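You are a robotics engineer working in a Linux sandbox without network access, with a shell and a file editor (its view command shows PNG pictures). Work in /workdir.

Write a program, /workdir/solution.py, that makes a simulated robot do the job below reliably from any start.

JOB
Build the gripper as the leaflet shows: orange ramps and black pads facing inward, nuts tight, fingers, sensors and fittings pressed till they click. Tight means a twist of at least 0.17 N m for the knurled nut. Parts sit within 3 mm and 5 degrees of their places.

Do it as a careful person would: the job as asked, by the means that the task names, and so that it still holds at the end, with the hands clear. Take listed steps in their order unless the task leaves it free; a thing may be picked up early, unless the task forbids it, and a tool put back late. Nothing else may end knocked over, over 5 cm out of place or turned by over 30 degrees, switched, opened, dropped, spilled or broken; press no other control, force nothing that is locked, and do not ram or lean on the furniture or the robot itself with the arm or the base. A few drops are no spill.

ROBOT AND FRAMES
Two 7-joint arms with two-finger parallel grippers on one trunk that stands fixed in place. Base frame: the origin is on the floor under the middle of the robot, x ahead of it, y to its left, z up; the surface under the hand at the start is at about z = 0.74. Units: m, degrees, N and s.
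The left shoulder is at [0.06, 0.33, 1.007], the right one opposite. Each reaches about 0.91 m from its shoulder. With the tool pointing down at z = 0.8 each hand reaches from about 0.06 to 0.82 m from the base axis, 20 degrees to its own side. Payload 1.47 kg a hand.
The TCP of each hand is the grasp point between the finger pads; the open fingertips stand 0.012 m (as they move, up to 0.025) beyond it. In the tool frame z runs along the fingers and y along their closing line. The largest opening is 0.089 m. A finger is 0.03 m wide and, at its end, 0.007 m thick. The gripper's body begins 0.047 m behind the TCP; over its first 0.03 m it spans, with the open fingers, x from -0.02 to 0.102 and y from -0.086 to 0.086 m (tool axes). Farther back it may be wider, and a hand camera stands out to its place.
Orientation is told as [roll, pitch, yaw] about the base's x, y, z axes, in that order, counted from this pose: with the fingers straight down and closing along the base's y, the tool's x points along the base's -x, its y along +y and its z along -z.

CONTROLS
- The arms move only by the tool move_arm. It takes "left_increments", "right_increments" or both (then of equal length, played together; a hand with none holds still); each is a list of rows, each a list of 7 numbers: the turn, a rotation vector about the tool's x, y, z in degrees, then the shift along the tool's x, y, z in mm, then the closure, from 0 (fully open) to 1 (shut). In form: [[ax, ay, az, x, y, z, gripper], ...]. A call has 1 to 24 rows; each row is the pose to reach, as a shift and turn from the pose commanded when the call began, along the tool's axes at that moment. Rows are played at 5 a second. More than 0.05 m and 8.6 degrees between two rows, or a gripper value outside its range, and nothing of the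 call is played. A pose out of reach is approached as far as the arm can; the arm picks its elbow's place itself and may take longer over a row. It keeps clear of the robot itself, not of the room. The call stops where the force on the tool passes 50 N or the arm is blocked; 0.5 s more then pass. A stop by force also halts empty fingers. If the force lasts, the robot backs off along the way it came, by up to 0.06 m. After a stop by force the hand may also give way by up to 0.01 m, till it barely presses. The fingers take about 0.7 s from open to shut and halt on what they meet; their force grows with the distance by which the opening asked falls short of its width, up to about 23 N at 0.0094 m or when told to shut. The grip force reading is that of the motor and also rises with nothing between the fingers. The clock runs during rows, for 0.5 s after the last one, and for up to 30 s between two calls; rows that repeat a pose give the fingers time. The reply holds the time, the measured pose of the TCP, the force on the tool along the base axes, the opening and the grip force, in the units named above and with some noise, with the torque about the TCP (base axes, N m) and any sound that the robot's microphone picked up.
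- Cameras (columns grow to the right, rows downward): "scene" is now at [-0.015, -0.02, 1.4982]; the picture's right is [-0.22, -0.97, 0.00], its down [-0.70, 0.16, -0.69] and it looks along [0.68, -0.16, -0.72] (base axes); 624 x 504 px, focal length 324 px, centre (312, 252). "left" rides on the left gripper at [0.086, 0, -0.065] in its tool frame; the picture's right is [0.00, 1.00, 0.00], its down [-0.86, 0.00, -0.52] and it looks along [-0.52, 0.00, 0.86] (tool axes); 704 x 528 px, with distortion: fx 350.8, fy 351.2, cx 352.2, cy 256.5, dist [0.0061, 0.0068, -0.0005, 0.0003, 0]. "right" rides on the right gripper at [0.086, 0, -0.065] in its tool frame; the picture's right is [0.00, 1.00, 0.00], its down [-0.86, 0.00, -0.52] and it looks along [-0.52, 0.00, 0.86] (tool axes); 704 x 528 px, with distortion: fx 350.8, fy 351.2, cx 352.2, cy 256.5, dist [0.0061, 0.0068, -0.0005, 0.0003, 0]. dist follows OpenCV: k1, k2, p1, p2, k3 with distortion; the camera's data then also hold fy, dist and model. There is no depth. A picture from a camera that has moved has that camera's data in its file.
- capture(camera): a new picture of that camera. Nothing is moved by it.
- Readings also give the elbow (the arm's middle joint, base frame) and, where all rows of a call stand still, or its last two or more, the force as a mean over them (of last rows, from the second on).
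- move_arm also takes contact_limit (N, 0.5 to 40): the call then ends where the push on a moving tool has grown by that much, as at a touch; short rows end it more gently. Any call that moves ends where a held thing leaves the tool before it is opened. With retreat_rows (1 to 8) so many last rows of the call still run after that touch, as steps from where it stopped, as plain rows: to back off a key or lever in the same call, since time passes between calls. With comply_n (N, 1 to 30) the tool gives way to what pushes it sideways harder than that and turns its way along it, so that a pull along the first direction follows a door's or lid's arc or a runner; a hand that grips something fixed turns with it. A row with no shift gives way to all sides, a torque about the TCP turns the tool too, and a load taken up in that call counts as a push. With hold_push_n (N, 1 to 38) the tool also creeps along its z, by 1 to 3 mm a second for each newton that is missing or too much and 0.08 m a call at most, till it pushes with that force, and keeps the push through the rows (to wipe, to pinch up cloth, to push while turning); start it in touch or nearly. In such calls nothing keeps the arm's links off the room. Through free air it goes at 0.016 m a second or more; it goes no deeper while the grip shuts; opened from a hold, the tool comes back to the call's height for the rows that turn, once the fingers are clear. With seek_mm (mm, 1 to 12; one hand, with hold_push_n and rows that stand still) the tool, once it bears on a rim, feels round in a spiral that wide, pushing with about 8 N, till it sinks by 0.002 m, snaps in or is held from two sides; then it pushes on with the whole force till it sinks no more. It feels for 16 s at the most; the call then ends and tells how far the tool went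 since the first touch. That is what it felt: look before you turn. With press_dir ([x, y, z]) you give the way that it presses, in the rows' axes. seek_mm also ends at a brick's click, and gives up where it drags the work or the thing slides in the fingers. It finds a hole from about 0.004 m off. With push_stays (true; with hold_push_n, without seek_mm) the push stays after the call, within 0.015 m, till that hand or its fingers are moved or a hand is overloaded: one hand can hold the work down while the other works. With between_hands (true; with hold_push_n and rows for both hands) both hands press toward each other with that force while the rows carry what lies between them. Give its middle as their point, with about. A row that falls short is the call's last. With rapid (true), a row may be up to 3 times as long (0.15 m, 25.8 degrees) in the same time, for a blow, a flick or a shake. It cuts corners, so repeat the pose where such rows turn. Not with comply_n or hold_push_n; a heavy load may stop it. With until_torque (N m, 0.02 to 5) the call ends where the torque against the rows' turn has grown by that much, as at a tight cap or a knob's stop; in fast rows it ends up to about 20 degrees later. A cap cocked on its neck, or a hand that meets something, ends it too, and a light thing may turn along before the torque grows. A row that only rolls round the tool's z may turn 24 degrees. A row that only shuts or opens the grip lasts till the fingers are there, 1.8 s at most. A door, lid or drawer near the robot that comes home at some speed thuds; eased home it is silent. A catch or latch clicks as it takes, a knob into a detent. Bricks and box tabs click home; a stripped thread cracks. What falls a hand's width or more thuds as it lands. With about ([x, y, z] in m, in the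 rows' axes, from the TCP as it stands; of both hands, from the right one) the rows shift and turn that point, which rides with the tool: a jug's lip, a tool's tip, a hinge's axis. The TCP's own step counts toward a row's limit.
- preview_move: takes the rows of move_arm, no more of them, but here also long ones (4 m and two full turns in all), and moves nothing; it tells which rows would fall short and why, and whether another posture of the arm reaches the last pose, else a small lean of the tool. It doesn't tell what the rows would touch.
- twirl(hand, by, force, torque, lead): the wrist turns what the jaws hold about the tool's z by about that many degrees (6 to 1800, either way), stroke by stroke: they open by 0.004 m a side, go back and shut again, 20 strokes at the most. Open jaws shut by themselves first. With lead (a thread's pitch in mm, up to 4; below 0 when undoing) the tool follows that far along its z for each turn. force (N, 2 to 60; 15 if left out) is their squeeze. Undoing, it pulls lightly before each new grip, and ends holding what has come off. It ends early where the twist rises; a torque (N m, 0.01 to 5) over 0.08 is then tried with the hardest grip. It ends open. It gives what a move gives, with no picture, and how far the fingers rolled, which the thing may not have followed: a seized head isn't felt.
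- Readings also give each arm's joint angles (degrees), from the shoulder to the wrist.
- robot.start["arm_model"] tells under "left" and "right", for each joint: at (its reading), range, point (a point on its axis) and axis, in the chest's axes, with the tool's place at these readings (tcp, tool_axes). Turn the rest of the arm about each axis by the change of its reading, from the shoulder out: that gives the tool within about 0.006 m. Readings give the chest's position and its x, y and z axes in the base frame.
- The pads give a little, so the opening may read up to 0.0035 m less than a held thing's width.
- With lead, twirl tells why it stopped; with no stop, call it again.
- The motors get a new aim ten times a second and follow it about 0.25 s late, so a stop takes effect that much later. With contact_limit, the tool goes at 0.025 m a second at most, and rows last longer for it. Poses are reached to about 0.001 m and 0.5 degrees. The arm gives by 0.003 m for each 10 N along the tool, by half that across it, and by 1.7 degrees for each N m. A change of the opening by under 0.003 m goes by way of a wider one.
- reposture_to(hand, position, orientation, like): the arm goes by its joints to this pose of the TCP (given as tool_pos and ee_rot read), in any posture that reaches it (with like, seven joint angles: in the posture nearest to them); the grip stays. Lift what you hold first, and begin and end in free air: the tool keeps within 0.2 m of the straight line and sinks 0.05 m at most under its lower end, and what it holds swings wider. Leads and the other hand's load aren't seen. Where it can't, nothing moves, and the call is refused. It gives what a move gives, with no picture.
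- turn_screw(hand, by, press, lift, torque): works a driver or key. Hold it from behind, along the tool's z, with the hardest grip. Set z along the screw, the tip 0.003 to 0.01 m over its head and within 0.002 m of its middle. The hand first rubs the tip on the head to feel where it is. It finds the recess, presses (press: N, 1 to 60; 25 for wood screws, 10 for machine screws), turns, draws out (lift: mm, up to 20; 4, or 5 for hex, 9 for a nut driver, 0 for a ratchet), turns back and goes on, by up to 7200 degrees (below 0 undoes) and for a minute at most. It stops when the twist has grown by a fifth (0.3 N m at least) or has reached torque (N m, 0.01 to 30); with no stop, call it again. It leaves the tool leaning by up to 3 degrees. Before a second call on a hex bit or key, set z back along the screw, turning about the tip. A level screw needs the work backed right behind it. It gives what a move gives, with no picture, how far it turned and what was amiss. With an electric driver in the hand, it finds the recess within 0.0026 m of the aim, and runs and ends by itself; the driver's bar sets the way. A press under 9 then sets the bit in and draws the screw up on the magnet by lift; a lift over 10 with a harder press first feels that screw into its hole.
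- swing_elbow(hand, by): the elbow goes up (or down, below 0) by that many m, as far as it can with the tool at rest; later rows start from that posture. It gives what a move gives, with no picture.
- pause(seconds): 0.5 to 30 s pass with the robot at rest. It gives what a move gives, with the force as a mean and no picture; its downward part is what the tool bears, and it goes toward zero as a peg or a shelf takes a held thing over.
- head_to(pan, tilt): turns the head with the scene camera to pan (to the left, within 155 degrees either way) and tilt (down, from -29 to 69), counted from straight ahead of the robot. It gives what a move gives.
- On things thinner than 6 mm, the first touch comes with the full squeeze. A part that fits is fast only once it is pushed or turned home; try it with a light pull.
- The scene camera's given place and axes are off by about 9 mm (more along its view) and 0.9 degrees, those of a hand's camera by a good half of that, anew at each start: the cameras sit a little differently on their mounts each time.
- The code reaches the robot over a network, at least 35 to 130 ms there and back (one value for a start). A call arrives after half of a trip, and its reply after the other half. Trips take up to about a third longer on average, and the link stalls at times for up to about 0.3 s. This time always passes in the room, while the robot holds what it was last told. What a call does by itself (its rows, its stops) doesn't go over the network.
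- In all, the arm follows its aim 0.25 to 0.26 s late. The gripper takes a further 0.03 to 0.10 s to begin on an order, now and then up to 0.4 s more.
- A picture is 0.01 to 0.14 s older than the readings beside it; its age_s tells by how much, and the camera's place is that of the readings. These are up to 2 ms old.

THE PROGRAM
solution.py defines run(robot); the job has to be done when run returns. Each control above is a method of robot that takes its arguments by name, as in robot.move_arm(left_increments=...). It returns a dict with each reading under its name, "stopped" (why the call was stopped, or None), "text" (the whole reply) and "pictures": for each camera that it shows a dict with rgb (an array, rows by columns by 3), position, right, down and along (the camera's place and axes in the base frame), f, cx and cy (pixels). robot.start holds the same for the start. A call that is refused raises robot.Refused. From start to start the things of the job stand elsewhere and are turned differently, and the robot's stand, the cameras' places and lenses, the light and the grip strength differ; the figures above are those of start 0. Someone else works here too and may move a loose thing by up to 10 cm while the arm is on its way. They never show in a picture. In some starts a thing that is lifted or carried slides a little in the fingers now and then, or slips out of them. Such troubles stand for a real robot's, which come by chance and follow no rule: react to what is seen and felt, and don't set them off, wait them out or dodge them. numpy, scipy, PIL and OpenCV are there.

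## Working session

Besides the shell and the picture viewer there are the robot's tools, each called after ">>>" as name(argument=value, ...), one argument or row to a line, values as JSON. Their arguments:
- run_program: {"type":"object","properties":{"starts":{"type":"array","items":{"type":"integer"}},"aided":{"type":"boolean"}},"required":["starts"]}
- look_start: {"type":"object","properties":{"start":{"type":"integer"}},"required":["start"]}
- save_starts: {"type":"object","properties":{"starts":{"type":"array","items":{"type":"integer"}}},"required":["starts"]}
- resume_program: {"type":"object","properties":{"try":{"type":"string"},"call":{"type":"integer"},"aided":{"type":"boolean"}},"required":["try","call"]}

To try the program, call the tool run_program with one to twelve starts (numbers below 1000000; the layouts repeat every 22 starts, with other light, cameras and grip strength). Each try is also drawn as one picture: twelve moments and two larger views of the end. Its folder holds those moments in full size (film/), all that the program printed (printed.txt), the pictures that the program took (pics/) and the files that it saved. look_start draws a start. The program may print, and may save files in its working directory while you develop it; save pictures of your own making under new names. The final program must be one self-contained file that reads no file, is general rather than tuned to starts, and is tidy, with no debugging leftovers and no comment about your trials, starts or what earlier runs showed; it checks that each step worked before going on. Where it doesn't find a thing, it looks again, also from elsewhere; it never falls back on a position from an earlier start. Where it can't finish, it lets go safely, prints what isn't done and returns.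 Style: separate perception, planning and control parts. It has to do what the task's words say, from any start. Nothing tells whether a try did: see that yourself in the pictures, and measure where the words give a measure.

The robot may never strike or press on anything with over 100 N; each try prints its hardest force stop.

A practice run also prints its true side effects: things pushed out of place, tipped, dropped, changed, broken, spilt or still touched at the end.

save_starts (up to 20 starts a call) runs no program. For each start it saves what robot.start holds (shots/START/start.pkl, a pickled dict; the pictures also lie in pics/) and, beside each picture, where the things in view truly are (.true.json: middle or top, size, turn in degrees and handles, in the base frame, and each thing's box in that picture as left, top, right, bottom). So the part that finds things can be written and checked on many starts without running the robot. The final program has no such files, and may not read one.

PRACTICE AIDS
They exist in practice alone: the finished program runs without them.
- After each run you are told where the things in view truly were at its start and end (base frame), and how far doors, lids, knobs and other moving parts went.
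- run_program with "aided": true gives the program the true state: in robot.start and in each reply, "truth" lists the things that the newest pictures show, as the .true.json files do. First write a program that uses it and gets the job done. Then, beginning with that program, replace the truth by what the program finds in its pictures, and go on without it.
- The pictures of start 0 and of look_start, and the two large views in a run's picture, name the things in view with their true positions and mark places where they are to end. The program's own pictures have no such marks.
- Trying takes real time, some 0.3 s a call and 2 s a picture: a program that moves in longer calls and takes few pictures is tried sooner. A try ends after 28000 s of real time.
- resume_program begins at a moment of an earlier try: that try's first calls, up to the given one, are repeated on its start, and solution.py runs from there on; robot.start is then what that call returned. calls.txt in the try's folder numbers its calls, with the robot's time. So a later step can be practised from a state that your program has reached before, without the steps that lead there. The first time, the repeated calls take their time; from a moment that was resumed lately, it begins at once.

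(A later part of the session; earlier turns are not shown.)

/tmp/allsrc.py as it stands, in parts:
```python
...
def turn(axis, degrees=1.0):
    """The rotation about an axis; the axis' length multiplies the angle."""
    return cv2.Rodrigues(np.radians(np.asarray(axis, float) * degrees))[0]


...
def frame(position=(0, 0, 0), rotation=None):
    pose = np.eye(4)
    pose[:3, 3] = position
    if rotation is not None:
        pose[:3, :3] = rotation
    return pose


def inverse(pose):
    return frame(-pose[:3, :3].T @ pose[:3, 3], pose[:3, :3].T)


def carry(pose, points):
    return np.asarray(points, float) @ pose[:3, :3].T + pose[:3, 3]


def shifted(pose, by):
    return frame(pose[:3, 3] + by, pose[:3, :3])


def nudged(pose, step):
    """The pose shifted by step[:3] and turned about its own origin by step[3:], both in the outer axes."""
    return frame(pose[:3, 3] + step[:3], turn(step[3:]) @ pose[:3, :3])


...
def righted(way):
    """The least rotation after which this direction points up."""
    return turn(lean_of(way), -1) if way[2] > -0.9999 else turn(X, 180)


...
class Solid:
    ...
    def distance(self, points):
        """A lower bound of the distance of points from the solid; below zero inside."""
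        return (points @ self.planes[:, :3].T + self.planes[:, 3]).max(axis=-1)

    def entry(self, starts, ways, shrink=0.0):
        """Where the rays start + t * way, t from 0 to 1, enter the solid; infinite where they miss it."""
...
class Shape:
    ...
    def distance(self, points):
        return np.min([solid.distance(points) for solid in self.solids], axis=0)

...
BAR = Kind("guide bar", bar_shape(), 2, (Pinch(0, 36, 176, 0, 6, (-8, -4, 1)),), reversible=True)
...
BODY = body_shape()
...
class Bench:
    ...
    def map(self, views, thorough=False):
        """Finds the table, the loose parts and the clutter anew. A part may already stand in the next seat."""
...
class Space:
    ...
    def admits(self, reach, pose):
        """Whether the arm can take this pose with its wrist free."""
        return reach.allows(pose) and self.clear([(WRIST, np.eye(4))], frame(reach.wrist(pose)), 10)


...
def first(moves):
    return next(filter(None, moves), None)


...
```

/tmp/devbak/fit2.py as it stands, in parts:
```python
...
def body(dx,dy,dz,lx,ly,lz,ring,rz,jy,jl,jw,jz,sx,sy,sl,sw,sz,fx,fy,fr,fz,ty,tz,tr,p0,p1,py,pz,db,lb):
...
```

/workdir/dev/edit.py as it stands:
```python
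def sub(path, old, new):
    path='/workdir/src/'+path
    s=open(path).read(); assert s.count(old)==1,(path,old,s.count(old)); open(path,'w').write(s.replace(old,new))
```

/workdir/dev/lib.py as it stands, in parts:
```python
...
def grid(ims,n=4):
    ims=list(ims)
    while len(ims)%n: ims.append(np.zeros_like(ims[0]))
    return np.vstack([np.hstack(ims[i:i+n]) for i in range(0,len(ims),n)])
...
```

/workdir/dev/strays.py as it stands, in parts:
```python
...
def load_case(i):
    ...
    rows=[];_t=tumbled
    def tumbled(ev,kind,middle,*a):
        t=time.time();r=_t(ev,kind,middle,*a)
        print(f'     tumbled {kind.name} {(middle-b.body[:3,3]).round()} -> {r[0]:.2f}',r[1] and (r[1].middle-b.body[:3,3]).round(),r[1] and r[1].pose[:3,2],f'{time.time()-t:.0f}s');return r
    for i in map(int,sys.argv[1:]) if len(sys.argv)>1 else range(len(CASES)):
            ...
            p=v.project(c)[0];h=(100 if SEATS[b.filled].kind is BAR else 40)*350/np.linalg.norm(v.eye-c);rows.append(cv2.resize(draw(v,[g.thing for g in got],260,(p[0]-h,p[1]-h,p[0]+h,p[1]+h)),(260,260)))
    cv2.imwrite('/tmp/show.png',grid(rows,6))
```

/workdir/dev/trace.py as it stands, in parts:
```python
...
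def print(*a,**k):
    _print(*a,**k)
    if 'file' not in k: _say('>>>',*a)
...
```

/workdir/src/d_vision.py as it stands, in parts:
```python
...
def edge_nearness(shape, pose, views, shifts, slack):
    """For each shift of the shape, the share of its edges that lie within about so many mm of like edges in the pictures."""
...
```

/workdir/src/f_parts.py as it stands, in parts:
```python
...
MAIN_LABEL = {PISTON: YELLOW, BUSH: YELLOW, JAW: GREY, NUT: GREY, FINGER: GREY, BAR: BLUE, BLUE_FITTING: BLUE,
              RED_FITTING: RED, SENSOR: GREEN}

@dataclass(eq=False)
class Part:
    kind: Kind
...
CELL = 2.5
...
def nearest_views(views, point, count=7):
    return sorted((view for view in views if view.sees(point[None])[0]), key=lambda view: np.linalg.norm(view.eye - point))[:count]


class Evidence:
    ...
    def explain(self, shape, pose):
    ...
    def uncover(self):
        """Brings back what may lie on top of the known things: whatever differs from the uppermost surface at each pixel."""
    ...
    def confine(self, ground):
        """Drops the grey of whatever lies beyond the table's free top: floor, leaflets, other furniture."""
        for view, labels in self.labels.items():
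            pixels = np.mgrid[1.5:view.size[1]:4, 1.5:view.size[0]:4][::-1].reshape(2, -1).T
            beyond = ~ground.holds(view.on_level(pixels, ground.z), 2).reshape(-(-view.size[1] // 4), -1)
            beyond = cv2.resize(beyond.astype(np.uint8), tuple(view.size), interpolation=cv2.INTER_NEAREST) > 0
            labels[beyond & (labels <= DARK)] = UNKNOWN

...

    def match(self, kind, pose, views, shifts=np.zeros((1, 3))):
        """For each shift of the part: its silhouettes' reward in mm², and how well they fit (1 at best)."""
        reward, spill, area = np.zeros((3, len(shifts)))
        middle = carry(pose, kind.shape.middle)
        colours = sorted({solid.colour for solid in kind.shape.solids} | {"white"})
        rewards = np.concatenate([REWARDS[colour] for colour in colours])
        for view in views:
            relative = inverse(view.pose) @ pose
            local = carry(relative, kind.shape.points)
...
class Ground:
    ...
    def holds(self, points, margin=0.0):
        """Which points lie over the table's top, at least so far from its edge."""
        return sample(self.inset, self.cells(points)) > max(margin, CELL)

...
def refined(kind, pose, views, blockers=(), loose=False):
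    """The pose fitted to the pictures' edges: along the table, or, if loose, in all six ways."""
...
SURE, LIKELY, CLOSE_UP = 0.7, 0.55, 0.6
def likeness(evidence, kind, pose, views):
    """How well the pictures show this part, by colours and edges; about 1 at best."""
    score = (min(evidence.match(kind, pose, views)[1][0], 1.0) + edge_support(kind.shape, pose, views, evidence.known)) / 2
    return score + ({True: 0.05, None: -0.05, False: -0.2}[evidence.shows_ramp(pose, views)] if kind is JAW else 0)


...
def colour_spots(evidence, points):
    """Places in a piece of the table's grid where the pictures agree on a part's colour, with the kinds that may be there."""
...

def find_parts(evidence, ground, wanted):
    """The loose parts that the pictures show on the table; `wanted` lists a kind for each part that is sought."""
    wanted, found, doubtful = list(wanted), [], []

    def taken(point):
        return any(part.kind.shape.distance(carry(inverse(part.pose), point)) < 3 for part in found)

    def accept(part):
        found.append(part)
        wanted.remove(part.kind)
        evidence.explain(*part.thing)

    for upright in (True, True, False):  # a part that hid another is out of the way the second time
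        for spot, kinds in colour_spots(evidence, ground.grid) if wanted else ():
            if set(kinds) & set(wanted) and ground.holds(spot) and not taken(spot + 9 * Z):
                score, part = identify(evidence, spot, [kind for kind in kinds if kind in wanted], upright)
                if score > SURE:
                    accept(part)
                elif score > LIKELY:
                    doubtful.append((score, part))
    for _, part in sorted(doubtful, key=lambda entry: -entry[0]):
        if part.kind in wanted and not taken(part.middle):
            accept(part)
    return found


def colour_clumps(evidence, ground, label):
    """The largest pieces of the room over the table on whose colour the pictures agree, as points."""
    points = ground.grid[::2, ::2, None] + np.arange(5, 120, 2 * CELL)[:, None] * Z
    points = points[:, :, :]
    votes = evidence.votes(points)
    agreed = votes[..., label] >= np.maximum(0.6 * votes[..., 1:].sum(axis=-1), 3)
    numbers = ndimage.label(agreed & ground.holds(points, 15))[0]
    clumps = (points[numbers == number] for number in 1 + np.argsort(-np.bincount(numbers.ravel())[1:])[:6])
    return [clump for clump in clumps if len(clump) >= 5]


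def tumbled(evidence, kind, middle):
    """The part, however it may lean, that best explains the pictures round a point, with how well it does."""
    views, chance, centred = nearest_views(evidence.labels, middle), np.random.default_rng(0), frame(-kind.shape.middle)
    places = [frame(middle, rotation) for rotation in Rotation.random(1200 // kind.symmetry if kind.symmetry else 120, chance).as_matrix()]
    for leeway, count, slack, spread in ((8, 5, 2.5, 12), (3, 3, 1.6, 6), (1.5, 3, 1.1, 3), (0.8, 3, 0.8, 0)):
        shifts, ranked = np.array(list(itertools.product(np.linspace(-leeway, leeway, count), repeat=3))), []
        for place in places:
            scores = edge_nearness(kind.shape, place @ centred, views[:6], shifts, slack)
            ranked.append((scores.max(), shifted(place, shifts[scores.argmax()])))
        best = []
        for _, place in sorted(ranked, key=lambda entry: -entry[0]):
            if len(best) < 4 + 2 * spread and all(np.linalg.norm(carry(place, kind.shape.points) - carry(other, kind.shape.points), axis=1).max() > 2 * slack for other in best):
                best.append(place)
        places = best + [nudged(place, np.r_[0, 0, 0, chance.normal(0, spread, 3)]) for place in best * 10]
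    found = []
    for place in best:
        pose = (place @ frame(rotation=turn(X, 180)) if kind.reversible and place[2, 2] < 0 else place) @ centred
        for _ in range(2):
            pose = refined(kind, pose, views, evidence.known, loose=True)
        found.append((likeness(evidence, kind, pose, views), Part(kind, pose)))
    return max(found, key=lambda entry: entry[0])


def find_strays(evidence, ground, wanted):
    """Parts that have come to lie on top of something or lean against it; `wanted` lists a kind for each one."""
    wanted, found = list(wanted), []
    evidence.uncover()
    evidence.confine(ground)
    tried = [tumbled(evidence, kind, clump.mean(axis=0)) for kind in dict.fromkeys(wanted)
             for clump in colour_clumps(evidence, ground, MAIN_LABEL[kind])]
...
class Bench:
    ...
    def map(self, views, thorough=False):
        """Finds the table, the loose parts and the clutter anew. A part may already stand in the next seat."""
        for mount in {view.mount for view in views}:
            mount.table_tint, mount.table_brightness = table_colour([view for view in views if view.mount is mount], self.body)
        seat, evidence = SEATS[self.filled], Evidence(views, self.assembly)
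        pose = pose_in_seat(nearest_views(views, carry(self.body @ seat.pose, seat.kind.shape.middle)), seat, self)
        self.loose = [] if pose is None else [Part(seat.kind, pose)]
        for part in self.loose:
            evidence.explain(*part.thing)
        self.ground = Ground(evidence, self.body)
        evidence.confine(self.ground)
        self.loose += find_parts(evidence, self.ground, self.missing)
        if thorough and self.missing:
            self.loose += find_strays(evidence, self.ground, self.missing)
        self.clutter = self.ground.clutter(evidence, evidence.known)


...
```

View /tmp/show.png

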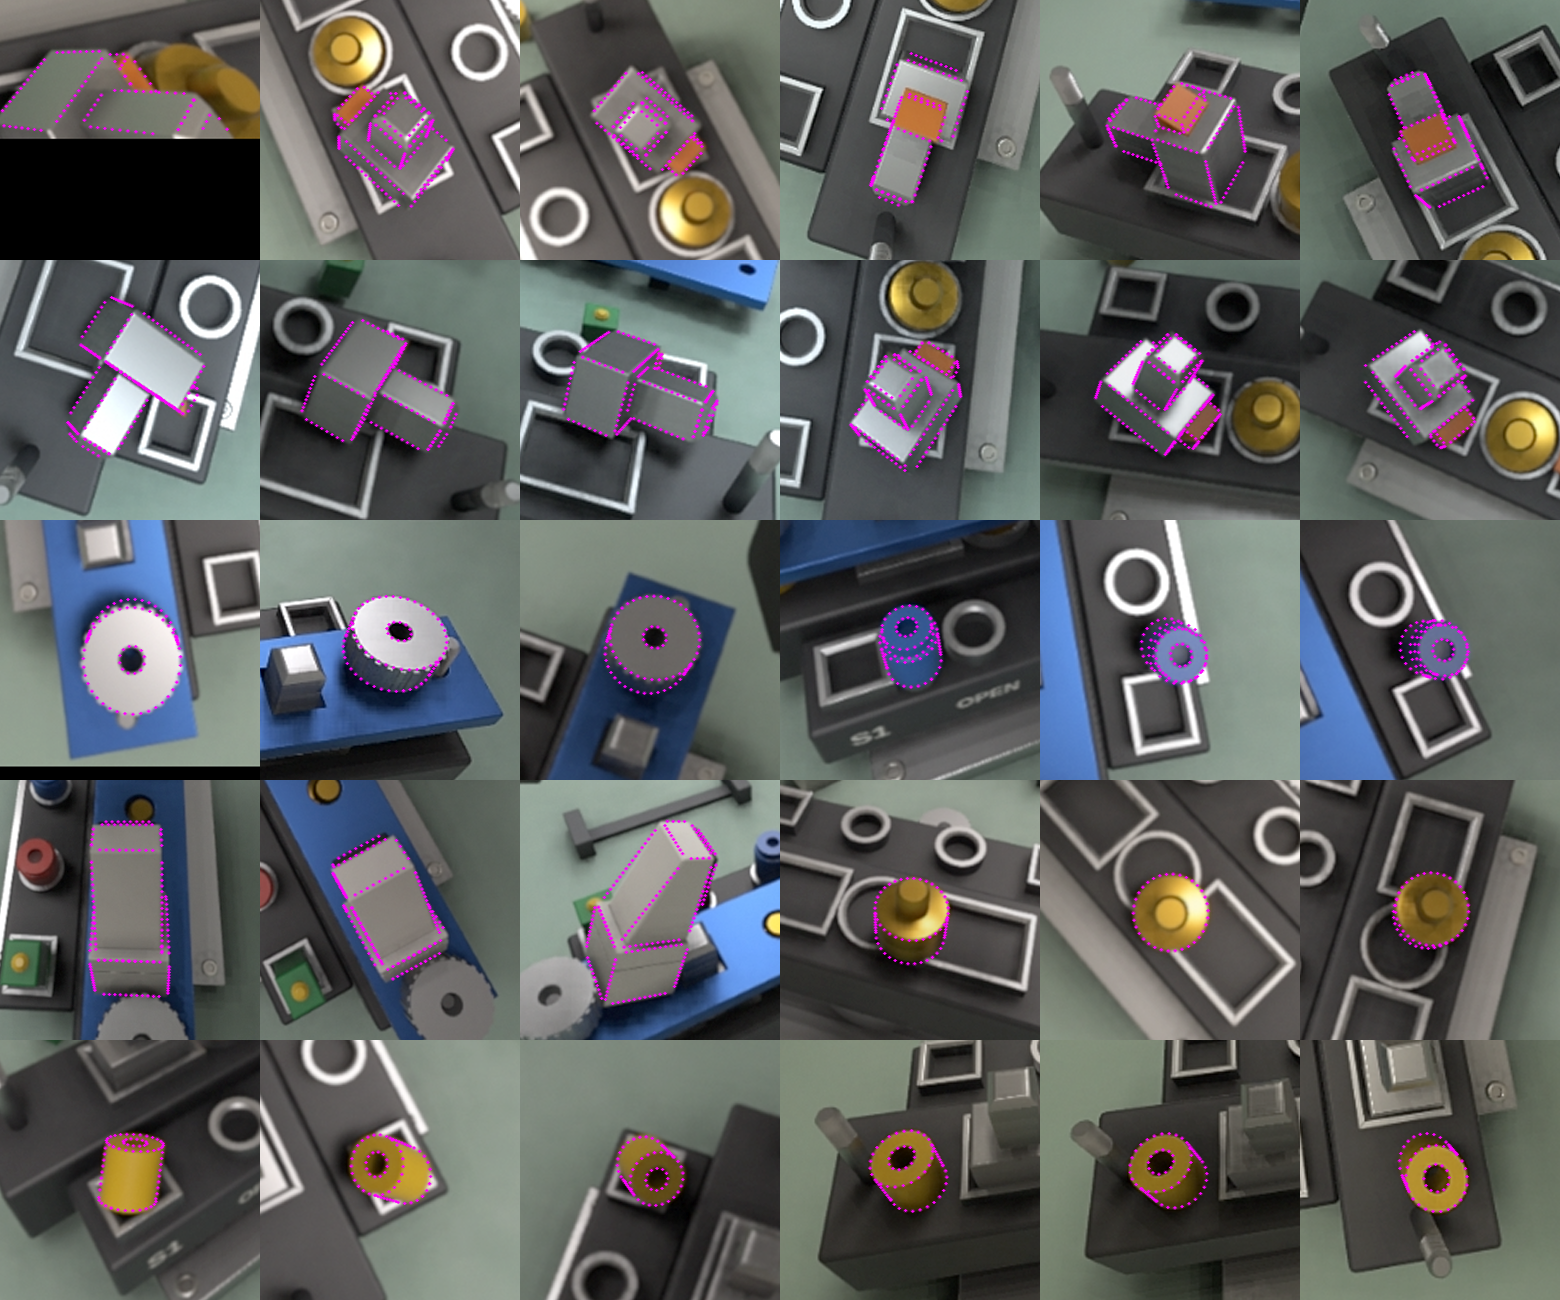

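```bash
cd /workdir && python - <<'EOF'
exec(open('dev/edit.py').read())
old=open('src/f_parts.py').read()
a=old.index('def colour_clumps');b=old.index('@dataclass(eq=False)\nclass Bench')
new='''def colour_clumps(evidence, ground, label):
    """The largest pieces of the room over the table on whose colour the pictures agree, as points."""
    points = (ground.grid[::2, ::2, None] + np.arange(5, 120, 2 * CELL)[:, None] * Z)
    votes = evidence.votes(points)
    agreed = votes[..., label] >= np.maximum(0.6 * votes[..., 1:].sum(axis=-1), 3)
    numbers = ndimage.label(agreed & ground.holds(points, 15))[0]
    clumps = (points[numbers == number] for number in 1 + np.argsort(-np.bincount(numbers.ravel())[1:])[:6])
    return [clump for clump in clumps if len(clump) >= 5]


def attitudes(kind, clump, chance):
    """Rotations to try for a part: the bar's along its clump, any other part's all round."""
    if kind is not BAR:
        return Rotation.random(1200 // kind.symmetry if kind.symmetry else 150, chance).as_matrix()
    along = np.linalg.svd(clump - clump.mean(axis=0), full_matrices=False)[2][0]
    level = righted(along).T @ turn(X, 90)
    return [turn(chance.normal(0, 2, 3)) @ level @ turn(Y, roll) for roll in np.arange(0, 180, 0.5)]


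def tumbled(evidence, kind, clump, body):
    """The part, however it may lean, that best explains the pictures round a clump, with how well it does."""
    middle, chance, centred = clump.mean(axis=0), np.random.default_rng(0), frame(-kind.shape.middle)
    views, landmarks = nearest_views(evidence.labels, middle), carry(centred, kind.shape.points) * (bool(kind.symmetry), bool(kind.symmetry), 1)
    places = [frame(middle, rotation) for rotation in attitudes(kind, clump, chance)]

    def possible(pose):
        points = carry(inverse(body) @ pose, kind.shape.wires)
        return min([points[:, 2].min()] + [solid.distance(points).min() for solid in BODY.solids[:4]]) > -2.5

    for leeway, count, slack, kept in ((8, 5, 2.5, 28), (3, 3, 1.6, 16), (1.5, 3, 1.1, 10), (0.8, 3, 0.8, 5)):
        shifts, ranked, best = np.array(list(itertools.product(np.linspace(-leeway, leeway, count), repeat=3))), [], []
        for place in places:
            scores = edge_nearness(kind.shape, place @ centred, views[:6], shifts, slack)
            ranked.append((scores.max(), shifted(place, shifts[scores.argmax()])))
        for _, place in sorted(ranked, key=lambda entry: -entry[0]):
            if len(best) < kept and possible(shifted(place @ centred, slack * Z)) and all(np.abs(carry(place - other, landmarks)).max() > 1.5 * slack for other in best):
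                best.append(place)
        places = best + [nudged(place, np.r_[0, 0, 0, chance.normal(0, 30 * leeway / kind.shape.radius, 3)]) for place in best * 10]
    found = []
    for place in best:
        pose = (place @ frame(rotation=turn(X, 180)) if kind.reversible and place[2, 2] < 0 else place) @ centred
        for _ in range(2):
            pose = refined(kind, pose, views, evidence.known, loose=True)
        found += [(likeness(evidence, kind, pose, views), Part(kind, pose))] * bool(possible(pose))
    return max(found, key=lambda entry: entry[0], default=(0.0, None))


def find_strays(evidence, ground, wanted, body):
    """Parts that have come to lie on top of something or lean against it; `wanted` lists a kind for each one."""
    wanted, found = list(wanted), []
    evidence.uncover()
    evidence.confine(ground)
    tried = [tumbled(evidence, kind, clump, body) for kind in dict.fromkeys(wanted)
             for clump in colour_clumps(evidence, ground, MAIN_LABEL[kind])]
    for score, part in sorted(tried, key=lambda entry: -entry[0]):
        if score > LIKELY and part.kind in wanted and all(np.linalg.norm(part.middle - other.middle) > 12 for other in found):
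            found.append(part)
            wanted.remove(part.kind)
            evidence.explain(*part.thing)
    return found


'''
open('src/f_parts.py','w').write(old[:a]+new+old[b:])
sub('f_parts.py','find_strays(evidence, self.ground, self.missing)','find_strays(evidence, self.ground, self.missing, self.body)')
s=open('dev/strays.py').read()
s=s.replace("def tumbled(ev,kind,middle,*a):\n        t=time.time();r=_t(ev,kind,middle,*a)","def tumbled(ev,kind,clump,*a):\n        t=time.time();r=_t(ev,kind,clump,*a);middle=clump.mean(0)").replace("{kind.name} {(middle","{kind.name} n{len(clump)} {(middle")
open('dev/strays.py','w').write(s)
EOF
(python dev/strays.py 0 1 2 3 8 > /tmp/a.txt 2>&1 &) ; python dev/strays.py 4 5 6 7 9 10 > /tmp/b.txt 2>&1; sleep 100; cat /tmp/a.txt /tmp/b.txt
```

```text
0 ('032_start0', 85, 1) [(array([-2. , 27.2, 73.9]), 115.0, 24)]
     tumbled jaw n214 [-150.    1.   15.] -> 0.01 [-151.   -5.   21.] [ 0.1   0.01 -0.99] 13s
     tumbled jaw n149 [ 283. -194.   12.] -> 0.12 [ 294. -197.   24.] [ 0.62 -0.46 -0.64] 14s
     tumbled jaw n110 [-2. 34. 72.] -> 0.91 [-2. 27. 74.] [-0.23 -0.32  0.92] 16s
     tumbled jaw n97 [-58.  19.  18.] -> -0.01 [-68.   8.  20.] [-0.23 -0.55 -0.8 ] 13s
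     tumbled jaw n27 [-58. -33.  17.] -> 0.04 [-66. -25.  28.] [-0.01 -0.98 -0.2 ] 12s
     tumbled jaw n13 [-140.    5.   15.] -> 0.00 None None 14s
   missing [] got [('jaw', array([0.1, 0.2, 0.5]), 23)] 123s
1 ('032_start5', 59, 2) [(array([ -1. , -45.8,  69.1]), 87.0, 90)]
     tumbled jaw n62 [ -2. -34.  65.] -> 0.00 None None 14s
     tumbled jaw n27 [ -1. -55.  67.] -> 0.93 [ -0. -46.  69.] [-0.06 -1.    0.01] 14s
     tumbled jaw n27 [268. 266.   7.] -> 0.08 [268. 270.  19.] [0.89 0.45 0.04] 11s
     tumbled jaw n23 [ 35. -29.  21.] -> -0.21 [ 36. -41.  27.] [-0.17 -0.9  -0.4 ] 14s
     tumbled jaw n22 [-57.  34.  20.] -> -0.14 [-63.  30.  29.] [ 0.   -0.51 -0.86] 13s
     tumbled jaw n18 [-59.  -3.  23.] -> 0.02 [-64.  -0.  29.] [ 0.09 -0.46 -0.88] 14s
   missing [] got [('jaw', array([ 0.6, -0.1, -0.1]), 89)] 110s
2 ('032_start7', 53, 1) [(array([-23. ,  48.2,  63.5]), -20.0, 82)]
     tumbled jaw n156 [-22.  43.  67.] -> 0.82 [-23.  48.  64.] [0.26 0.96 0.13] 14s
     tumbled jaw n13 [-153.   12.   15.] -> 0.32 [-152.    1.   17.] [-0.2   0.86 -0.46] 13s
     tumbled jaw n12 [-140.  -52.   14.] -> 0.25 [-147.  -60.   23.] [-0.45 -0.69 -0.57] 13s
     tumbled jaw n9 [-151.  -21.   11.] -> 0.25 [-154.  -12.   18.] [-0.56 -0.55 -0.62] 13s
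     tumbled jaw n9 [-31. -58.  48.] -> 0.00 None None 14s
     tumbled jaw n9 [-56.  33.  16.] -> 0.04 [-63.  38.  24.] [ 0.03  0.81 -0.59] 12s
   missing [] got [('jaw', array([ 0.4, -0.4,  0.5]), 83)] 124s
4 ('032_start4', 127, 6) [(array([-3. , 61.3, 81.7]), 72.0, 0)]
     tumbled nut n300 [-1. 63. 75.] -> 0.90 [-3. 61. 82.] [-0. -0.  1.] 5s
     tumbled nut n162 [-148.   -1.   11.] -> 0.33 [-147.    7.   14.] [ 0.9   0.01 -0.43] 4s
     tumbled nut n22 [-55.  34.  25.] -> 0.17 [-64.  43.  22.] [-0.97 -0.    0.23] 3s
     tumbled nut n22 [-68. 278.  15.] -> 0.37 [-58. 285.  14.] [ 0.   -0.88 -0.48] 5s
     tumbled nut n21 [-163.    5.   86.] -> 0.20 [-170.    6.   94.] [ 0.98 -0.01  0.19] 4s
     tumbled nut n19 [-56. -33.  24.] -> -0.14 [-62. -36.  32.] [ 0.98 -0.17 -0.06] 3s
   missing [] got [('nut', array([-0.3, -0.1,  0.7]), 0)] 50s
5 ('032_start15', 146, 5) [(array([-32. ,  -8.8,  62.1]), -90.0, 113)]
   missing [] got [] 16s
6 ('032_start21', 121, 8) [(array([-45. ,  39.3,  57.2]), -1.0, 0)]
     tumbled blue fitting n601 [  65. -372.   25.] -> -0.02 [  71. -367.   35.] [ 0.08 -0.96  0.27] 4s
     tumbled blue fitting n485 [ -12. -368.   29.] -> 0.14 [  -7. -374.   36.] [ 0.89 -0.3  -0.35] 4s
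     tumbled blue fitting n78 [-44.  41.  56.] -> 0.82 [-45.  39.  57.] [0.01 0.   1.  ] 5s
     tumbled blue fitting n22 [154. -93.  82.] -> -0.15 [146. -87.  77.] [-0.45  0.01 -0.89] 5s
     tumbled blue fitting n12 [161. -73.  77.] -> 0.02 [174. -79.  77.] [0.57 0.03 0.82] 4s
     tumbled blue fitting n10 [  28. -317.   61.] -> -0.14 [  34. -313.   73.] [ 0.85 -0.01 -0.52] 5s
   missing [] got [('blue fitting', array([-0.5, -0.4,  0. ]), 1)] 41s
7 ('032_start21', 298, 13) [(array([ -5. , -41.7, 103.2]), -92.0, 25)]
     tumbled finger n588 [ -4. -45.  82.] -> 0.49 [ -8. -39.  81.] [-0.05  0.21 -0.98] 15s
     tumbled finger n159 [-149.   -2.   10.] -> 0.11 [-146.  -15.   23.] [-0.21  0.91 -0.36] 13s
     tumbled finger n86 [-56. -29.  28.] -> -0.12 [-64. -17.  35.] [-0.01  0.99 -0.13] 12s
     tumbled finger n41 [-55.  33.  18.] -> 0.00 None None 9s
     tumbled finger n20 [-164.    9.   94.] -> -0.14 [-156.    9.   98.] [0.38 0.84 0.4 ] 12s
     tumbled finger n15 [302. 259.   6.] -> -0.10 [306. 267.  15.] [-0.93  0.15 -0.33] 12s
   missing ['finger'] got [] 105s
9 ('032_start4', 80, 3) [(array([-38. ,  55.3,  56.7]), 64.0, 136)]
     tumbled bush n190 [ -81. -371.   20.] -> 0.42 [ -81. -370.   27.] [ 0.04 -0.65  0.76] 4s
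     tumbled bush n113 [-39.  55.  50.] -> 0.95 [-38.  55.  57.] [ 0.48 -0.51  0.71] 5s
   missing [] got [('bush', array([-0.3, -0.2,  0.3]), 45)] 24s
10 ('032_start15', 108, 4) [(array([  4. , -62.8,  60.1]), -143.0, 0)]
     tumbled bush n184 [ -81. -367.   22.] -> 0.45 [ -80. -367.   15.] [ 0.98 -0.03  0.22] 5s
     tumbled bush n72 [  4. -64.  61.] -> 0.94 [  4. -63.  60.] [0.01 0.   1.  ] 5s
   missing [] got [('bush', array([0.3, 0. , 0.3]), 0)] 23s
```

```bash
cd /workdir && cat /tmp/a.txt | tail -14; cat > /tmp/t2.py <<'EOF'
__name__='x'
exec(open('/workdir/dev/strays.py').read())
_i=identify
def identify(ev,spot,kinds,upright,*a):
    r=_i(ev,spot,kinds,upright,*a)
    if r[0]>.4: print(f'{r[0]:.2f}',r[1].kind.name,(r[1].middle-b.body[:3,3]).round(),r[1].pose[:3,2],upright)
    return r
vs,b,tr=load_case(5);b.map(vs)
EOF
python /tmp/t2.py
```

```text
     tumbled jaw n27 [ -1. -55.  67.] -> 0.93 [ -0. -46.  69.] [-0.06 -1.    0.01] 14s
     tumbled jaw n27 [268. 266.   7.] -> 0.08 [268. 270.  19.] [0.89 0.45 0.04] 11s
     tumbled jaw n23 [ 35. -29.  21.] -> -0.21 [ 36. -41.  27.] [-0.17 -0.9  -0.4 ] 14s
     tumbled jaw n22 [-57.  34.  20.] -> -0.14 [-63.  30.  29.] [ 0.   -0.51 -0.86] 13s
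     tumbled jaw n18 [-59.  -3.  23.] -> 0.02 [-64.  -0.  29.] [ 0.09 -0.46 -0.88] 14s
   missing [] got [('jaw', array([ 0.6, -0.1, -0.1]), 89)] 110s
2 ('032_start7', 53, 1) [(array([-23. ,  48.2,  63.5]), -20.0, 82)]
     tumbled jaw n156 [-22.  43.  67.] -> 0.82 [-23.  48.  64.] [0.26 0.96 0.13] 14s
     tumbled jaw n13 [-153.   12.   15.] -> 0.32 [-152.    1.   17.] [-0.2   0.86 -0.46] 13s
     tumbled jaw n12 [-140.  -52.   14.] -> 0.25 [-147.  -60.   23.] [-0.45 -0.69 -0.57] 13s
     tumbled jaw n9 [-151.  -21.   11.] -> 0.25 [-154.  -12.   18.] [-0.56 -0.55 -0.62] 13s
     tumbled jaw n9 [-31. -58.  48.] -> 0.00 None None 14s
     tumbled jaw n9 [-56.  33.  16.] -> 0.04 [-63.  38.  24.] [ 0.03  0.81 -0.59] 12s
   missing [] got [('jaw', array([ 0.4, -0.4,  0.5]), 83)] 124s
0.51 guide bar [-41.  -5.  14.] [-0.52 -0.01  0.85] True
0.60 guide bar [13.  2.  3.] [0.   0.04 1.  ] True
0.48 guide bar [17. -2.  3.] [ 0. -0.  1.] True
0.82 finger [  -3. -306.   26.] [0. 0. 1.] True
0.80 finger [-73. 121.  26.] [-0. -0.  1.] True
0.89 nut [-140.  206.    8.] [0. 0. 1.] True
0.84 nut [  78. -301.    8.] [-0. -0.  1.] True
0.62 red fitting [ -82. -451.   13.] [-0.  0.  1.] True
0.88 blue fitting [-95. 219.  13.] [0. 0. 1.] True
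0.92 red fitting [  33. -198.   13.] [-0. -0.  1.] True
0.82 sensor [-148. -151.   14.] [-0. -0.  1.] True
0.86 sensor [-202.  -41.   14.] [-0. -0.  1.] True
0.51 guide bar [-41.  -5.  14.] [-0.52 -0.01  0.85] True
0.60 guide bar [13.  2.  3.] [0.   0.04 1.  ] True
0.48 guide bar [17. -2.  3.] [ 0. -0.  1.] True
```

```bash
cd /workdir && python - <<'EOF'
exec(open('dev/edit.py').read())
old=open('src/f_parts.py').read()
a=old.index('def find_parts');b=old.index('@dataclass(eq=False)\nclass Bench')
new='''def colour_clumps(evidence, ground, kind):
    """Places in the room over the table on whose colour the pictures agree as they would on such a part; the plainest first."""
    points = ground.grid[::2, ::2, None] + np.arange(5, 130, 2 * CELL)[:, None] * Z
    votes = evidence.votes(points)
    agreement = np.maximum(votes[..., MAIN_LABEL[kind]] - 0.55 * votes[..., 1:].sum(axis=-1) - 1, 0) * ground.holds(points, 15)
    density = ndimage.gaussian_filter(agreement, 1.2)
    for _ in range(8):
        peak = points[np.unravel_index(density.argmax(), density.shape)]
        distances = np.linalg.norm(points - peak, axis=-1)
        if density.max() < 0.05:
            return
        yield points[(distances < (180 if kind is BAR else 12)) & (density > 0.3 * density.max())]
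        density[distances < 0.7 * kind.shape.radius + 5] = 0


def attitudes(kind, clump, chance):
    """Rotations to try for a part: the bar's along its clump, any other part's all round."""
    if kind is not BAR:
        return Rotation.random(1200 // kind.symmetry if kind.symmetry else 150, chance).as_matrix()
    along = np.linalg.svd(clump - clump.mean(axis=0), full_matrices=False)[2][0]
    return [turn(chance.normal(0, 2, 3)) @ righted(along).T @ turn(X, 90) @ turn(Y, roll) for roll in np.arange(0, 180, 0.5)]


def tumbled(evidence, kind, clump):
    """The part, however it may lean, that best explains the pictures round a clump, with how well it does."""
    middle, chance, centred = clump.mean(axis=0), np.random.default_rng(0), frame(-kind.shape.middle)
    views, places = nearest_views(evidence.labels, middle), [frame(middle, rotation) for rotation in attitudes(kind, clump, chance)]
    landmarks = carry(centred, kind.shape.points) * (1 if kind.symmetry else Z)
    for leeway, count, slack, kept in ((10, 6, 2.5, 28), (3, 3, 1.6, 16), (1.5, 3, 1.1, 10), (0.8, 3, 0.8, 5)):
        shifts, ranked, best = np.array(list(itertools.product(np.linspace(-leeway, leeway, count), repeat=3))), [], []
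        for place in places:
            scores = edge_nearness(kind.shape, place @ centred, views[:6], shifts, slack)
            ranked.append((scores.max(), shifted(place, shifts[scores.argmax()])))
        for _, place in sorted(ranked, key=lambda entry: -entry[0]):
            if len(best) < kept and all(np.abs(carry(place - other, landmarks)).max() > 1.5 * slack for other in best):
                best += [place] * evidence.admits(kind, place @ centred, 2 + slack)
        places = best + [nudged(place, np.r_[0, 0, 0, chance.normal(0, 60 * slack / kind.shape.radius, 3)]) for place in best * 10]
    found = []
    for place in best:
        pose = (place @ frame(rotation=turn(X, 180)) if kind.reversible and place[2, 2] < 0 else place) @ centred
        for _ in range(2):
            pose = refined(kind, pose, views, evidence.known, loose=True)
        found.append((likeness(evidence, kind, pose, views), Part(kind, pose)))
    return max(found, key=lambda entry: entry[0], default=(0.0, None))


class Search:
    """Looks for loose parts in the pictures; `wanted` lists a kind for each part that is sought."""

    def __init__(self, evidence, ground, wanted):
        self.evidence, self.ground, self.wanted = evidence, ground, list(wanted)
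        self.found, self.doubtful = [], []

    def taken(self, point):
        return any(part.kind.shape.distance(carry(inverse(part.pose), point)) < 3 for part in self.found)

    def offer(self, score, part, enough=SURE):
        if score > LIKELY and part.kind in self.wanted and not self.taken(part.middle):
            if score > enough:
                self.found.append(part)
                self.wanted.remove(part.kind)
                self.evidence.explain(*part.thing)
            else:
                self.doubtful.append((score, part))

    def on_table(self):
        for upright in (True, True, False):  # a part that hid another is out of the way the second time
            for spot, kinds in colour_spots(self.evidence, self.ground.grid) if self.wanted else ():
                if set(kinds) & set(self.wanted) and self.ground.holds(spot) and not self.taken(spot + 9 * Z):
                    self.offer(*identify(self.evidence, spot, [kind for kind in kinds if kind in self.wanted], upright))

    def anywhere(self):
        """Finds parts that lie on top of something or lean against it, and then makes do with the likeliest doubtful ones."""
        self.evidence.uncover()
        self.evidence.confine(self.ground)
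        for kind in dict.fromkeys(self.wanted):
            for clump in colour_clumps(self.evidence, self.ground, kind):
                self.offer(*tumbled(self.evidence, kind, clump))
                if kind not in self.wanted:
                    break
        for score, part in sorted(self.doubtful, key=lambda entry: -entry[0]):
            self.offer(score, part, LIKELY)


'''
open('src/f_parts.py','w').write(old[:a]+new+old[b:])
sub('f_parts.py','''        self.loose += find_parts(evidence, self.ground, self.missing)
        if thorough and self.missing:
            self.loose += find_strays(evidence, self.ground, self.missing, self.body)
''','''        search = Search(evidence, self.ground, self.missing)
        search.on_table()
        if thorough and search.wanted:
            search.anywhere()
        self.loose += search.found
''')
sub('f_parts.py','''    def match(self, kind''','''    def admits(self, kind, pose, slack=2.5):
        """Whether a part at this pose would keep out of the table and of the body's bulk."""
        points = carry(inverse(dict(self.known)[BODY]) @ pose, kind.shape.wires)
        return bool(min([points[:, 2].min()] + [solid.distance(points).min() for solid in BODY.solids[:4]]) > -slack)

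    def match(self, kind''')
sub('f_parts.py','''    score = (min(evidence.match''','''    if not evidence.admits(kind, pose):
        return 0.0
    score = (min(evidence.match''')
EOF
sed -i "s#cv2.imwrite('/tmp/show.png',grid(rows,6))#cv2.imwrite(os.environ.get('OUT','/tmp/show.png'),grid(rows,6))#" dev/strays.py
(OUT=/tmp/show2.png python dev/strays.py 0 1 2 3 8 > /tmp/a.txt 2>&1 &) ; python dev/strays.py 4 5 6 7 9 10 > /tmp/b.txt 2>&1; sleep 60; cat /tmp/a.txt /tmp/b.txt
```

```text
0 ('032_start0', 85, 1) [(array([-2. , 27.2, 73.9]), 115.0, 24)]
     tumbled jaw n31 [-149.  -20.    7.] -> 0.26 [-154.  -21.   20.] [ 0.83  0.   -0.55] 26s
     tumbled jaw n28 [-148.   11.    8.] -> 0.29 [-148.   25.   12.] [-0.12 -0.86 -0.5 ] 31s
     tumbled jaw n24 [-149.   39.    8.] -> 0.24 [-146.   28.   18.] [-0.26  0.72 -0.64] 30s
     tumbled jaw n45 [-145.  -51.   11.] -> 0.11 [-154.  -49.   12.] [ 0.99  0.1  -0.06] 19s
     tumbled jaw n57 [ 0. 35. 70.] -> 0.91 [-2. 28. 74.] [-0.24 -0.32  0.92] 17s
   missing [] got [('jaw', array([0.2, 0.3, 0.4]), 23)] 198s
1 ('032_start5', 59, 2) [(array([ -1. , -45.8,  69.1]), 87.0, 90)]
     tumbled jaw n48 [ -1. -56.  69.] -> 0.93 [ -0. -46.  69.] [-0.06 -1.    0.01] 17s
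   missing [] got [('jaw', array([ 0.6, -0.1, -0.1]), 89)] 46s
2 ('032_start7', 53, 1) [(array([-23. ,  48.2,  63.5]), -20.0, 82)]
     tumbled jaw n57 [-25.  40.  65.] -> 0.83 [-23.  48.  64.] [0.27 0.96 0.13] 20s
   missing [] got [('jaw', array([ 0.4, -0.4,  0.2]), 83)] 59s
3 ('032_start7', 137, 2) [(array([ -1. , -29.8,  74.5]), -119.0, 25)]
     tumbled jaw n57 [ -0. -35.  70.] -> 0.93 [ -2. -30.  74.] [-0.23  0.35  0.91] 17s
   missing [] got [('jaw', array([-0.6, -0.5, -0. ]), 25)] 52s
3 ('032_start7', 137, 2) [(array([ -1. , -29.8,  74.5]), -119.0, 25)]
     tumbled jaw n178 [ -1. -35.  67.] -> 0.93 [ -2. -30.  74.] [-0.23  0.35  0.91] 14s
     tumbled jaw n12 [-141.  -52.   13.] -> -0.01 [-131.  -60.   25.] [-0.45  0.33 -0.83] 13s
     tumbled jaw n11 [-67. 280.  12.] -> 0.10 [-58. 291.  22.] [ 0.08 -0.14  0.99] 24s
     tumbled jaw n11 [-149.   49.   11.] -> 0.44 [-146.   54.   15.] [-0.43 -0.79 -0.43] 24s
     tumbled jaw n9 [-31.  58.  48.] -> 0.00 None None 24s
     tumbled jaw n9 [-31. -58.  48.] -> -0.02 [-39. -63.  53.] [-0.05  0.99 -0.1 ] 26s
   missing [] got [('jaw', array([-0.6, -0.5, -0. ]), 25)] 163s
8 ('032_start0', 51, 0) [(array([ 4. , 11.2, 68.9]), -161.0, 0)]
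     tumbled piston n188 [ -82. -366.   23.] -> 0.44 [ -74. -368.   12.] [0.98 0.17 0.1 ] 7s
     tumbled piston n154 [ 3. 12. 59.] -> 0.86 [ 4. 12. 68.] [-0.06 -0.01  1.  ] 9s
     tumbled piston n63 [37. 25. 23.] -> -0.27 [37. 37. 23.] [-0.97 -0.02  0.26] 8s
     tumbled piston n8 [ -92. -431.    6.] -> 0.03 [ -84. -431.   10.] [-0.99 -0.02 -0.17] 6s
     tumbled piston n7 [  2. -12.  53.] -> 0.00 [ 1. -3. 62.] [-0.5  -0.37 -0.78] 7s
   missing [] got [('piston', array([ 0.3,  0.4, -0.9]), 4)] 68s
4 ('032_start4', 127, 6) [(array([-3. , 61.3, 81.7]), 72.0, 0)]
     tumbled nut n57 [-5. 60. 85.] -> 0.88 [-4. 61. 82.] [ 0.   -0.01  1.  ] 9s
   missing [] got [('nut', array([-0.5,  0.1,  0.4]), 1)] 46s
5 ('032_start15', 146, 5) [(array([-32. ,  -8.8,  62.1]), -90.0, 113)]
     tumbled guide bar n1216 [-33.  -8.  62.] -> 0.91 [-32.  -8.  62.] [ 0.92 -0.    0.39] 12s
   missing [] got [('guide bar', array([ 0.2,  0.4, -0.4]), 67)] 43s
6 ('032_start21', 121, 8) [(array([-45. ,  39.3,  57.2]), -1.0, 0)]
     tumbled blue fitting n57 [-45.  40.  60.] -> 0.82 [-45.  39.  57.] [0.01 0.   1.  ] 11s
     tumbled sensor n36 [ -70. -239.    8.] -> 0.64 [ -69. -240.   15.] [0.02 0.02 1.  ] 10s
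     tumbled sensor n31 [ -70. -236.   26.] -> 0.84 [ -69. -239.   15.] [-0.01  0.01  1.  ] 10s
   missing [] got [('blue fitting', array([-0.4, -0.4,  0. ]), 0)] 61s
7 ('032_start21', 298, 13) [(array([ -5. , -41.7, 103.2]), -92.0, 25)]
     tumbled finger n57 [ -5. -50.  80.] -> 0.49 [ -9. -40.  80.] [-0.11  0.17 -0.98] 17s
     tumbled finger n52 [-150.   50.   11.] -> 0.05 [-155.   41.   11.] [-0.14 -0.98 -0.14] 18s
     tumbled finger n39 [-150.  -45.    8.] -> 0.10 [-148.  -38.   18.] [-0.05  0.92  0.38] 16s
     tumbled finger n27 [-148.   14.    7.] -> 0.13 [-146.   13.   22.] [-0.21  0.91 -0.36] 17s
     tumbled finger n34 [ -5. -38. 108.] -> 0.84 [ -5. -42. 103.] [-0.09  0.41  0.91] 18s
   missing [] got [('finger', array([-0.3, -0.5, -0.2]), 25)] 118s
9 ('032_start4', 80, 3) [(array([-38. ,  55.3,  56.7]), 64.0, 136)]
     tumbled bush n56 [-40.  55.  55.] -> 0.95 [-38.  55.  57.] [ 0.48 -0.51  0.71] 4s
   missing [] got [('bush', array([-0.3, -0.2,  0.3]), 45)] 23s
10 ('032_start15', 108, 4) [(array([  4. , -62.8,  60.1]), -143.0, 0)]
     tumbled bush n55 [  5. -65.  60.] -> 0.95 [  4. -63.  60.] [0. 0. 1.] 4s
   missing [] got [('bush', array([0.3, 0. , 0.2]), 0)] 18s
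```

```bash
cd /workdir && pgrep -af "python" | head; cat /tmp/a.txt | tr -d '\0' | tail -8; sed -n '/^def identify/,/^def colour_spots/p;/^class Search/,/^class Bench/p' src/f_parts.py; cat dev/det.py
```

```text
   missing [] got [('jaw', array([-0.6, -0.5, -0. ]), 25)] 163s
8 ('032_start0', 51, 0) [(array([ 4. , 11.2, 68.9]), -161.0, 0)]
     tumbled piston n188 [ -82. -366.   23.] -> 0.44 [ -74. -368.   12.] [0.98 0.17 0.1 ] 7s
     tumbled piston n154 [ 3. 12. 59.] -> 0.86 [ 4. 12. 68.] [-0.06 -0.01  1.  ] 9s
     tumbled piston n63 [37. 25. 23.] -> -0.27 [37. 37. 23.] [-0.97 -0.02  0.26] 8s
     tumbled piston n8 [ -92. -431.    6.] -> 0.03 [ -84. -431.   10.] [-0.99 -0.02 -0.17] 6s
     tumbled piston n7 [  2. -12.  53.] -> 0.00 [ 1. -3. 62.] [-0.5  -0.37 -0.78] 7s
   missing [] got [('piston', array([ 0.3,  0.4, -0.9]), 4)] 68s
def identify(evidence, spot, kinds, upright, leeway=8.0):
    """The part that best explains the pictures near a spot of the table, with how well it does."""
    views = evidence.best_views(spot + 8 * Z)
    steps = np.linspace(-leeway, leeway, 9)
    shifts = np.array([(x, y, 0) for x in steps for y in steps])
    found = []
    for kind in kinds if views else ():
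        ranked = []
        for pose in guesses(kind, spot, upright):
            rewards = evidence.match(kind, pose, views[:4], shifts)[0]
            ranked.append((rewards.max(), shifted(pose, shifts[rewards.argmax()])))
        for reward, pose in sorted(ranked, key=lambda entry: -entry[0])[:3]:
            if reward > 0:
                for _ in range(3 if kind is BAR else 1):
                    pose = refined(kind, pose, views, evidence.known, loose=kind is BAR)
                if kind is BAR and carry(pose, kind.shape.points)[:, 2].max() < spot[2] + 8.5:
                    pose = settled(kind, pose, spot[2])
                found.append((likeness(evidence, kind, pose, views) - (0 if upright else 0.05), Part(kind, pose)))
    return max(found, key=lambda entry: entry[0], default=(0.0, None))


def colour_spots(evidence, points):
class Search:
    """Looks for loose parts in the pictures; `wanted` lists a kind for each part that is sought."""

    def __init__(self, evidence, ground, wanted):
        self.evidence, self.ground, self.wanted = evidence, ground, list(wanted)
        self.found, self.doubtful = [], []

    def taken(self, point):
        return any(part.kind.shape.distance(carry(inverse(part.pose), point)) < 3 for part in self.found)

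    def offer(self, score, part, enough=SURE):
        if score > LIKELY and part.kind in self.wanted and not self.taken(part.middle):
            if score > enough:
                self.found.append(part)
                self.wanted.remove(part.kind)
                self.evidence.explain(*part.thing)
            else:
                self.doubtful.append((score, part))

    def on_table(self):
        for upright in (True, True, False):  # a part that hid another is out of the way the second time
            for spot, kinds in colour_spots(self.evidence, self.ground.grid) if self.wanted else ():
                if set(kinds) & set(self.wanted) and self.ground.holds(spot) and not self.taken(spot + 9 * Z):
                    self.offer(*identify(self.evidence, spot, [kind for kind in kinds if kind in self.wanted], upright))

    def anywhere(self):
        """Finds parts that lie on top of something or lean against it, and then makes do with the likeliest doubtful ones."""
        self.evidence.uncover()
        self.evidence.confine(self.ground)
        for kind in dict.fromkeys(self.wanted):
            for clump in colour_clumps(self.evidence, self.ground, kind):
                self.offer(*tumbled(self.evidence, kind, clump))
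                if kind not in self.wanted:
                    break
        for score, part in sorted(self.doubtful, key=lambda entry: -entry[0]):
            self.offer(score, part, LIKELY)


@dataclass(eq=False)
class Bench:
import time
exec(open('/workdir/dev/lib.py').read())
for f in sys.argv[1:]:
    views,B=dataset(f);T=true_parts(views);t=time.time()
    for m in {v.mount for v in views}: m.table_tint,m.table_brightness=table_colour([v for v in views if v.mount is m],B)
    ev=Evidence(views,[(BODY,B)]);G=Ground(ev,B);ev.confine(G);ev0=Evidence(views,[(BODY,B)]);ev0.confine(G);found=find_parts(ev,G,[k for k in KINDS for _ in range(k.count+int(os.environ.get('MORE',0)))]);found=[(likeness(ev0,p.kind,p.pose,ev0.best_views(p.middle)),p) for p in found];cl=G.clutter(ev,ev.known)
    out=[];used=set()
    for k,P,tilt in T:
        c=[(np.linalg.norm(p.middle-carry(P,k.shape.middle)),i) for i,(s,p) in enumerate(found) if p.kind is k]
        if not c or min(c)[0]>10: out.append(f'MISS {k.name}');continue
        d,i=min(c);used.add(i);s,p=found[i];dy=wrapped(bearing(p.pose[:,1])-bearing(P[:,1]),360/k.symmetry) if k.symmetry else 0
        tl=angle_between(p.pose[:3,2],Z)
        out.append(f"{k.name[:3]} {s:.2f}"+(f" !d{d:.1f} y{dy:.0f} t{tl:.0f}/{tilt}" if d>1.3 or abs(dy)>2 or abs(tl-tilt)>1.5 else ''))
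    print(f[9:17],f'{time.time()-t:.0f}s',', '.join(out),'| extra',[(p.kind.name,round(s,2),(p.middle-B[:3,3]).round().tolist()) for i,(s,p) in enumerate(found) if i not in used])
    im=np.stack([(G.inset>0)*90]*3,-1).astype('u1');ix=lambda p:tuple(np.clip(np.rint((p-G.grid[0,0])[:,:2]/CELL).astype(int),0,np.array(im.shape[:2])-1).T)
    for l in G.leaflets: im[ix(l.wires[l.wires[:,2]<G.z+1])]=(0,255,255)
    for sh,P in ev.known: im[ix(carry(P,sh.wires))]=(255,160,0)
    im[ix(cl)]=np.c_[cl[:,2]*0,(cl[:,2]-G.z)*4,cl[:,2]*0+255];cv2.imwrite('/tmp/map_'+f[14:17]+'.png',im[::-1,::-1])
    pickle.dump((B,[(KINDS.index(p.kind),p.pose) for s,p in found],G.inset,[l.points for l in G.leaflets],cl),open('dev/scene_'+f[14:17]+'.pkl','wb'))
```

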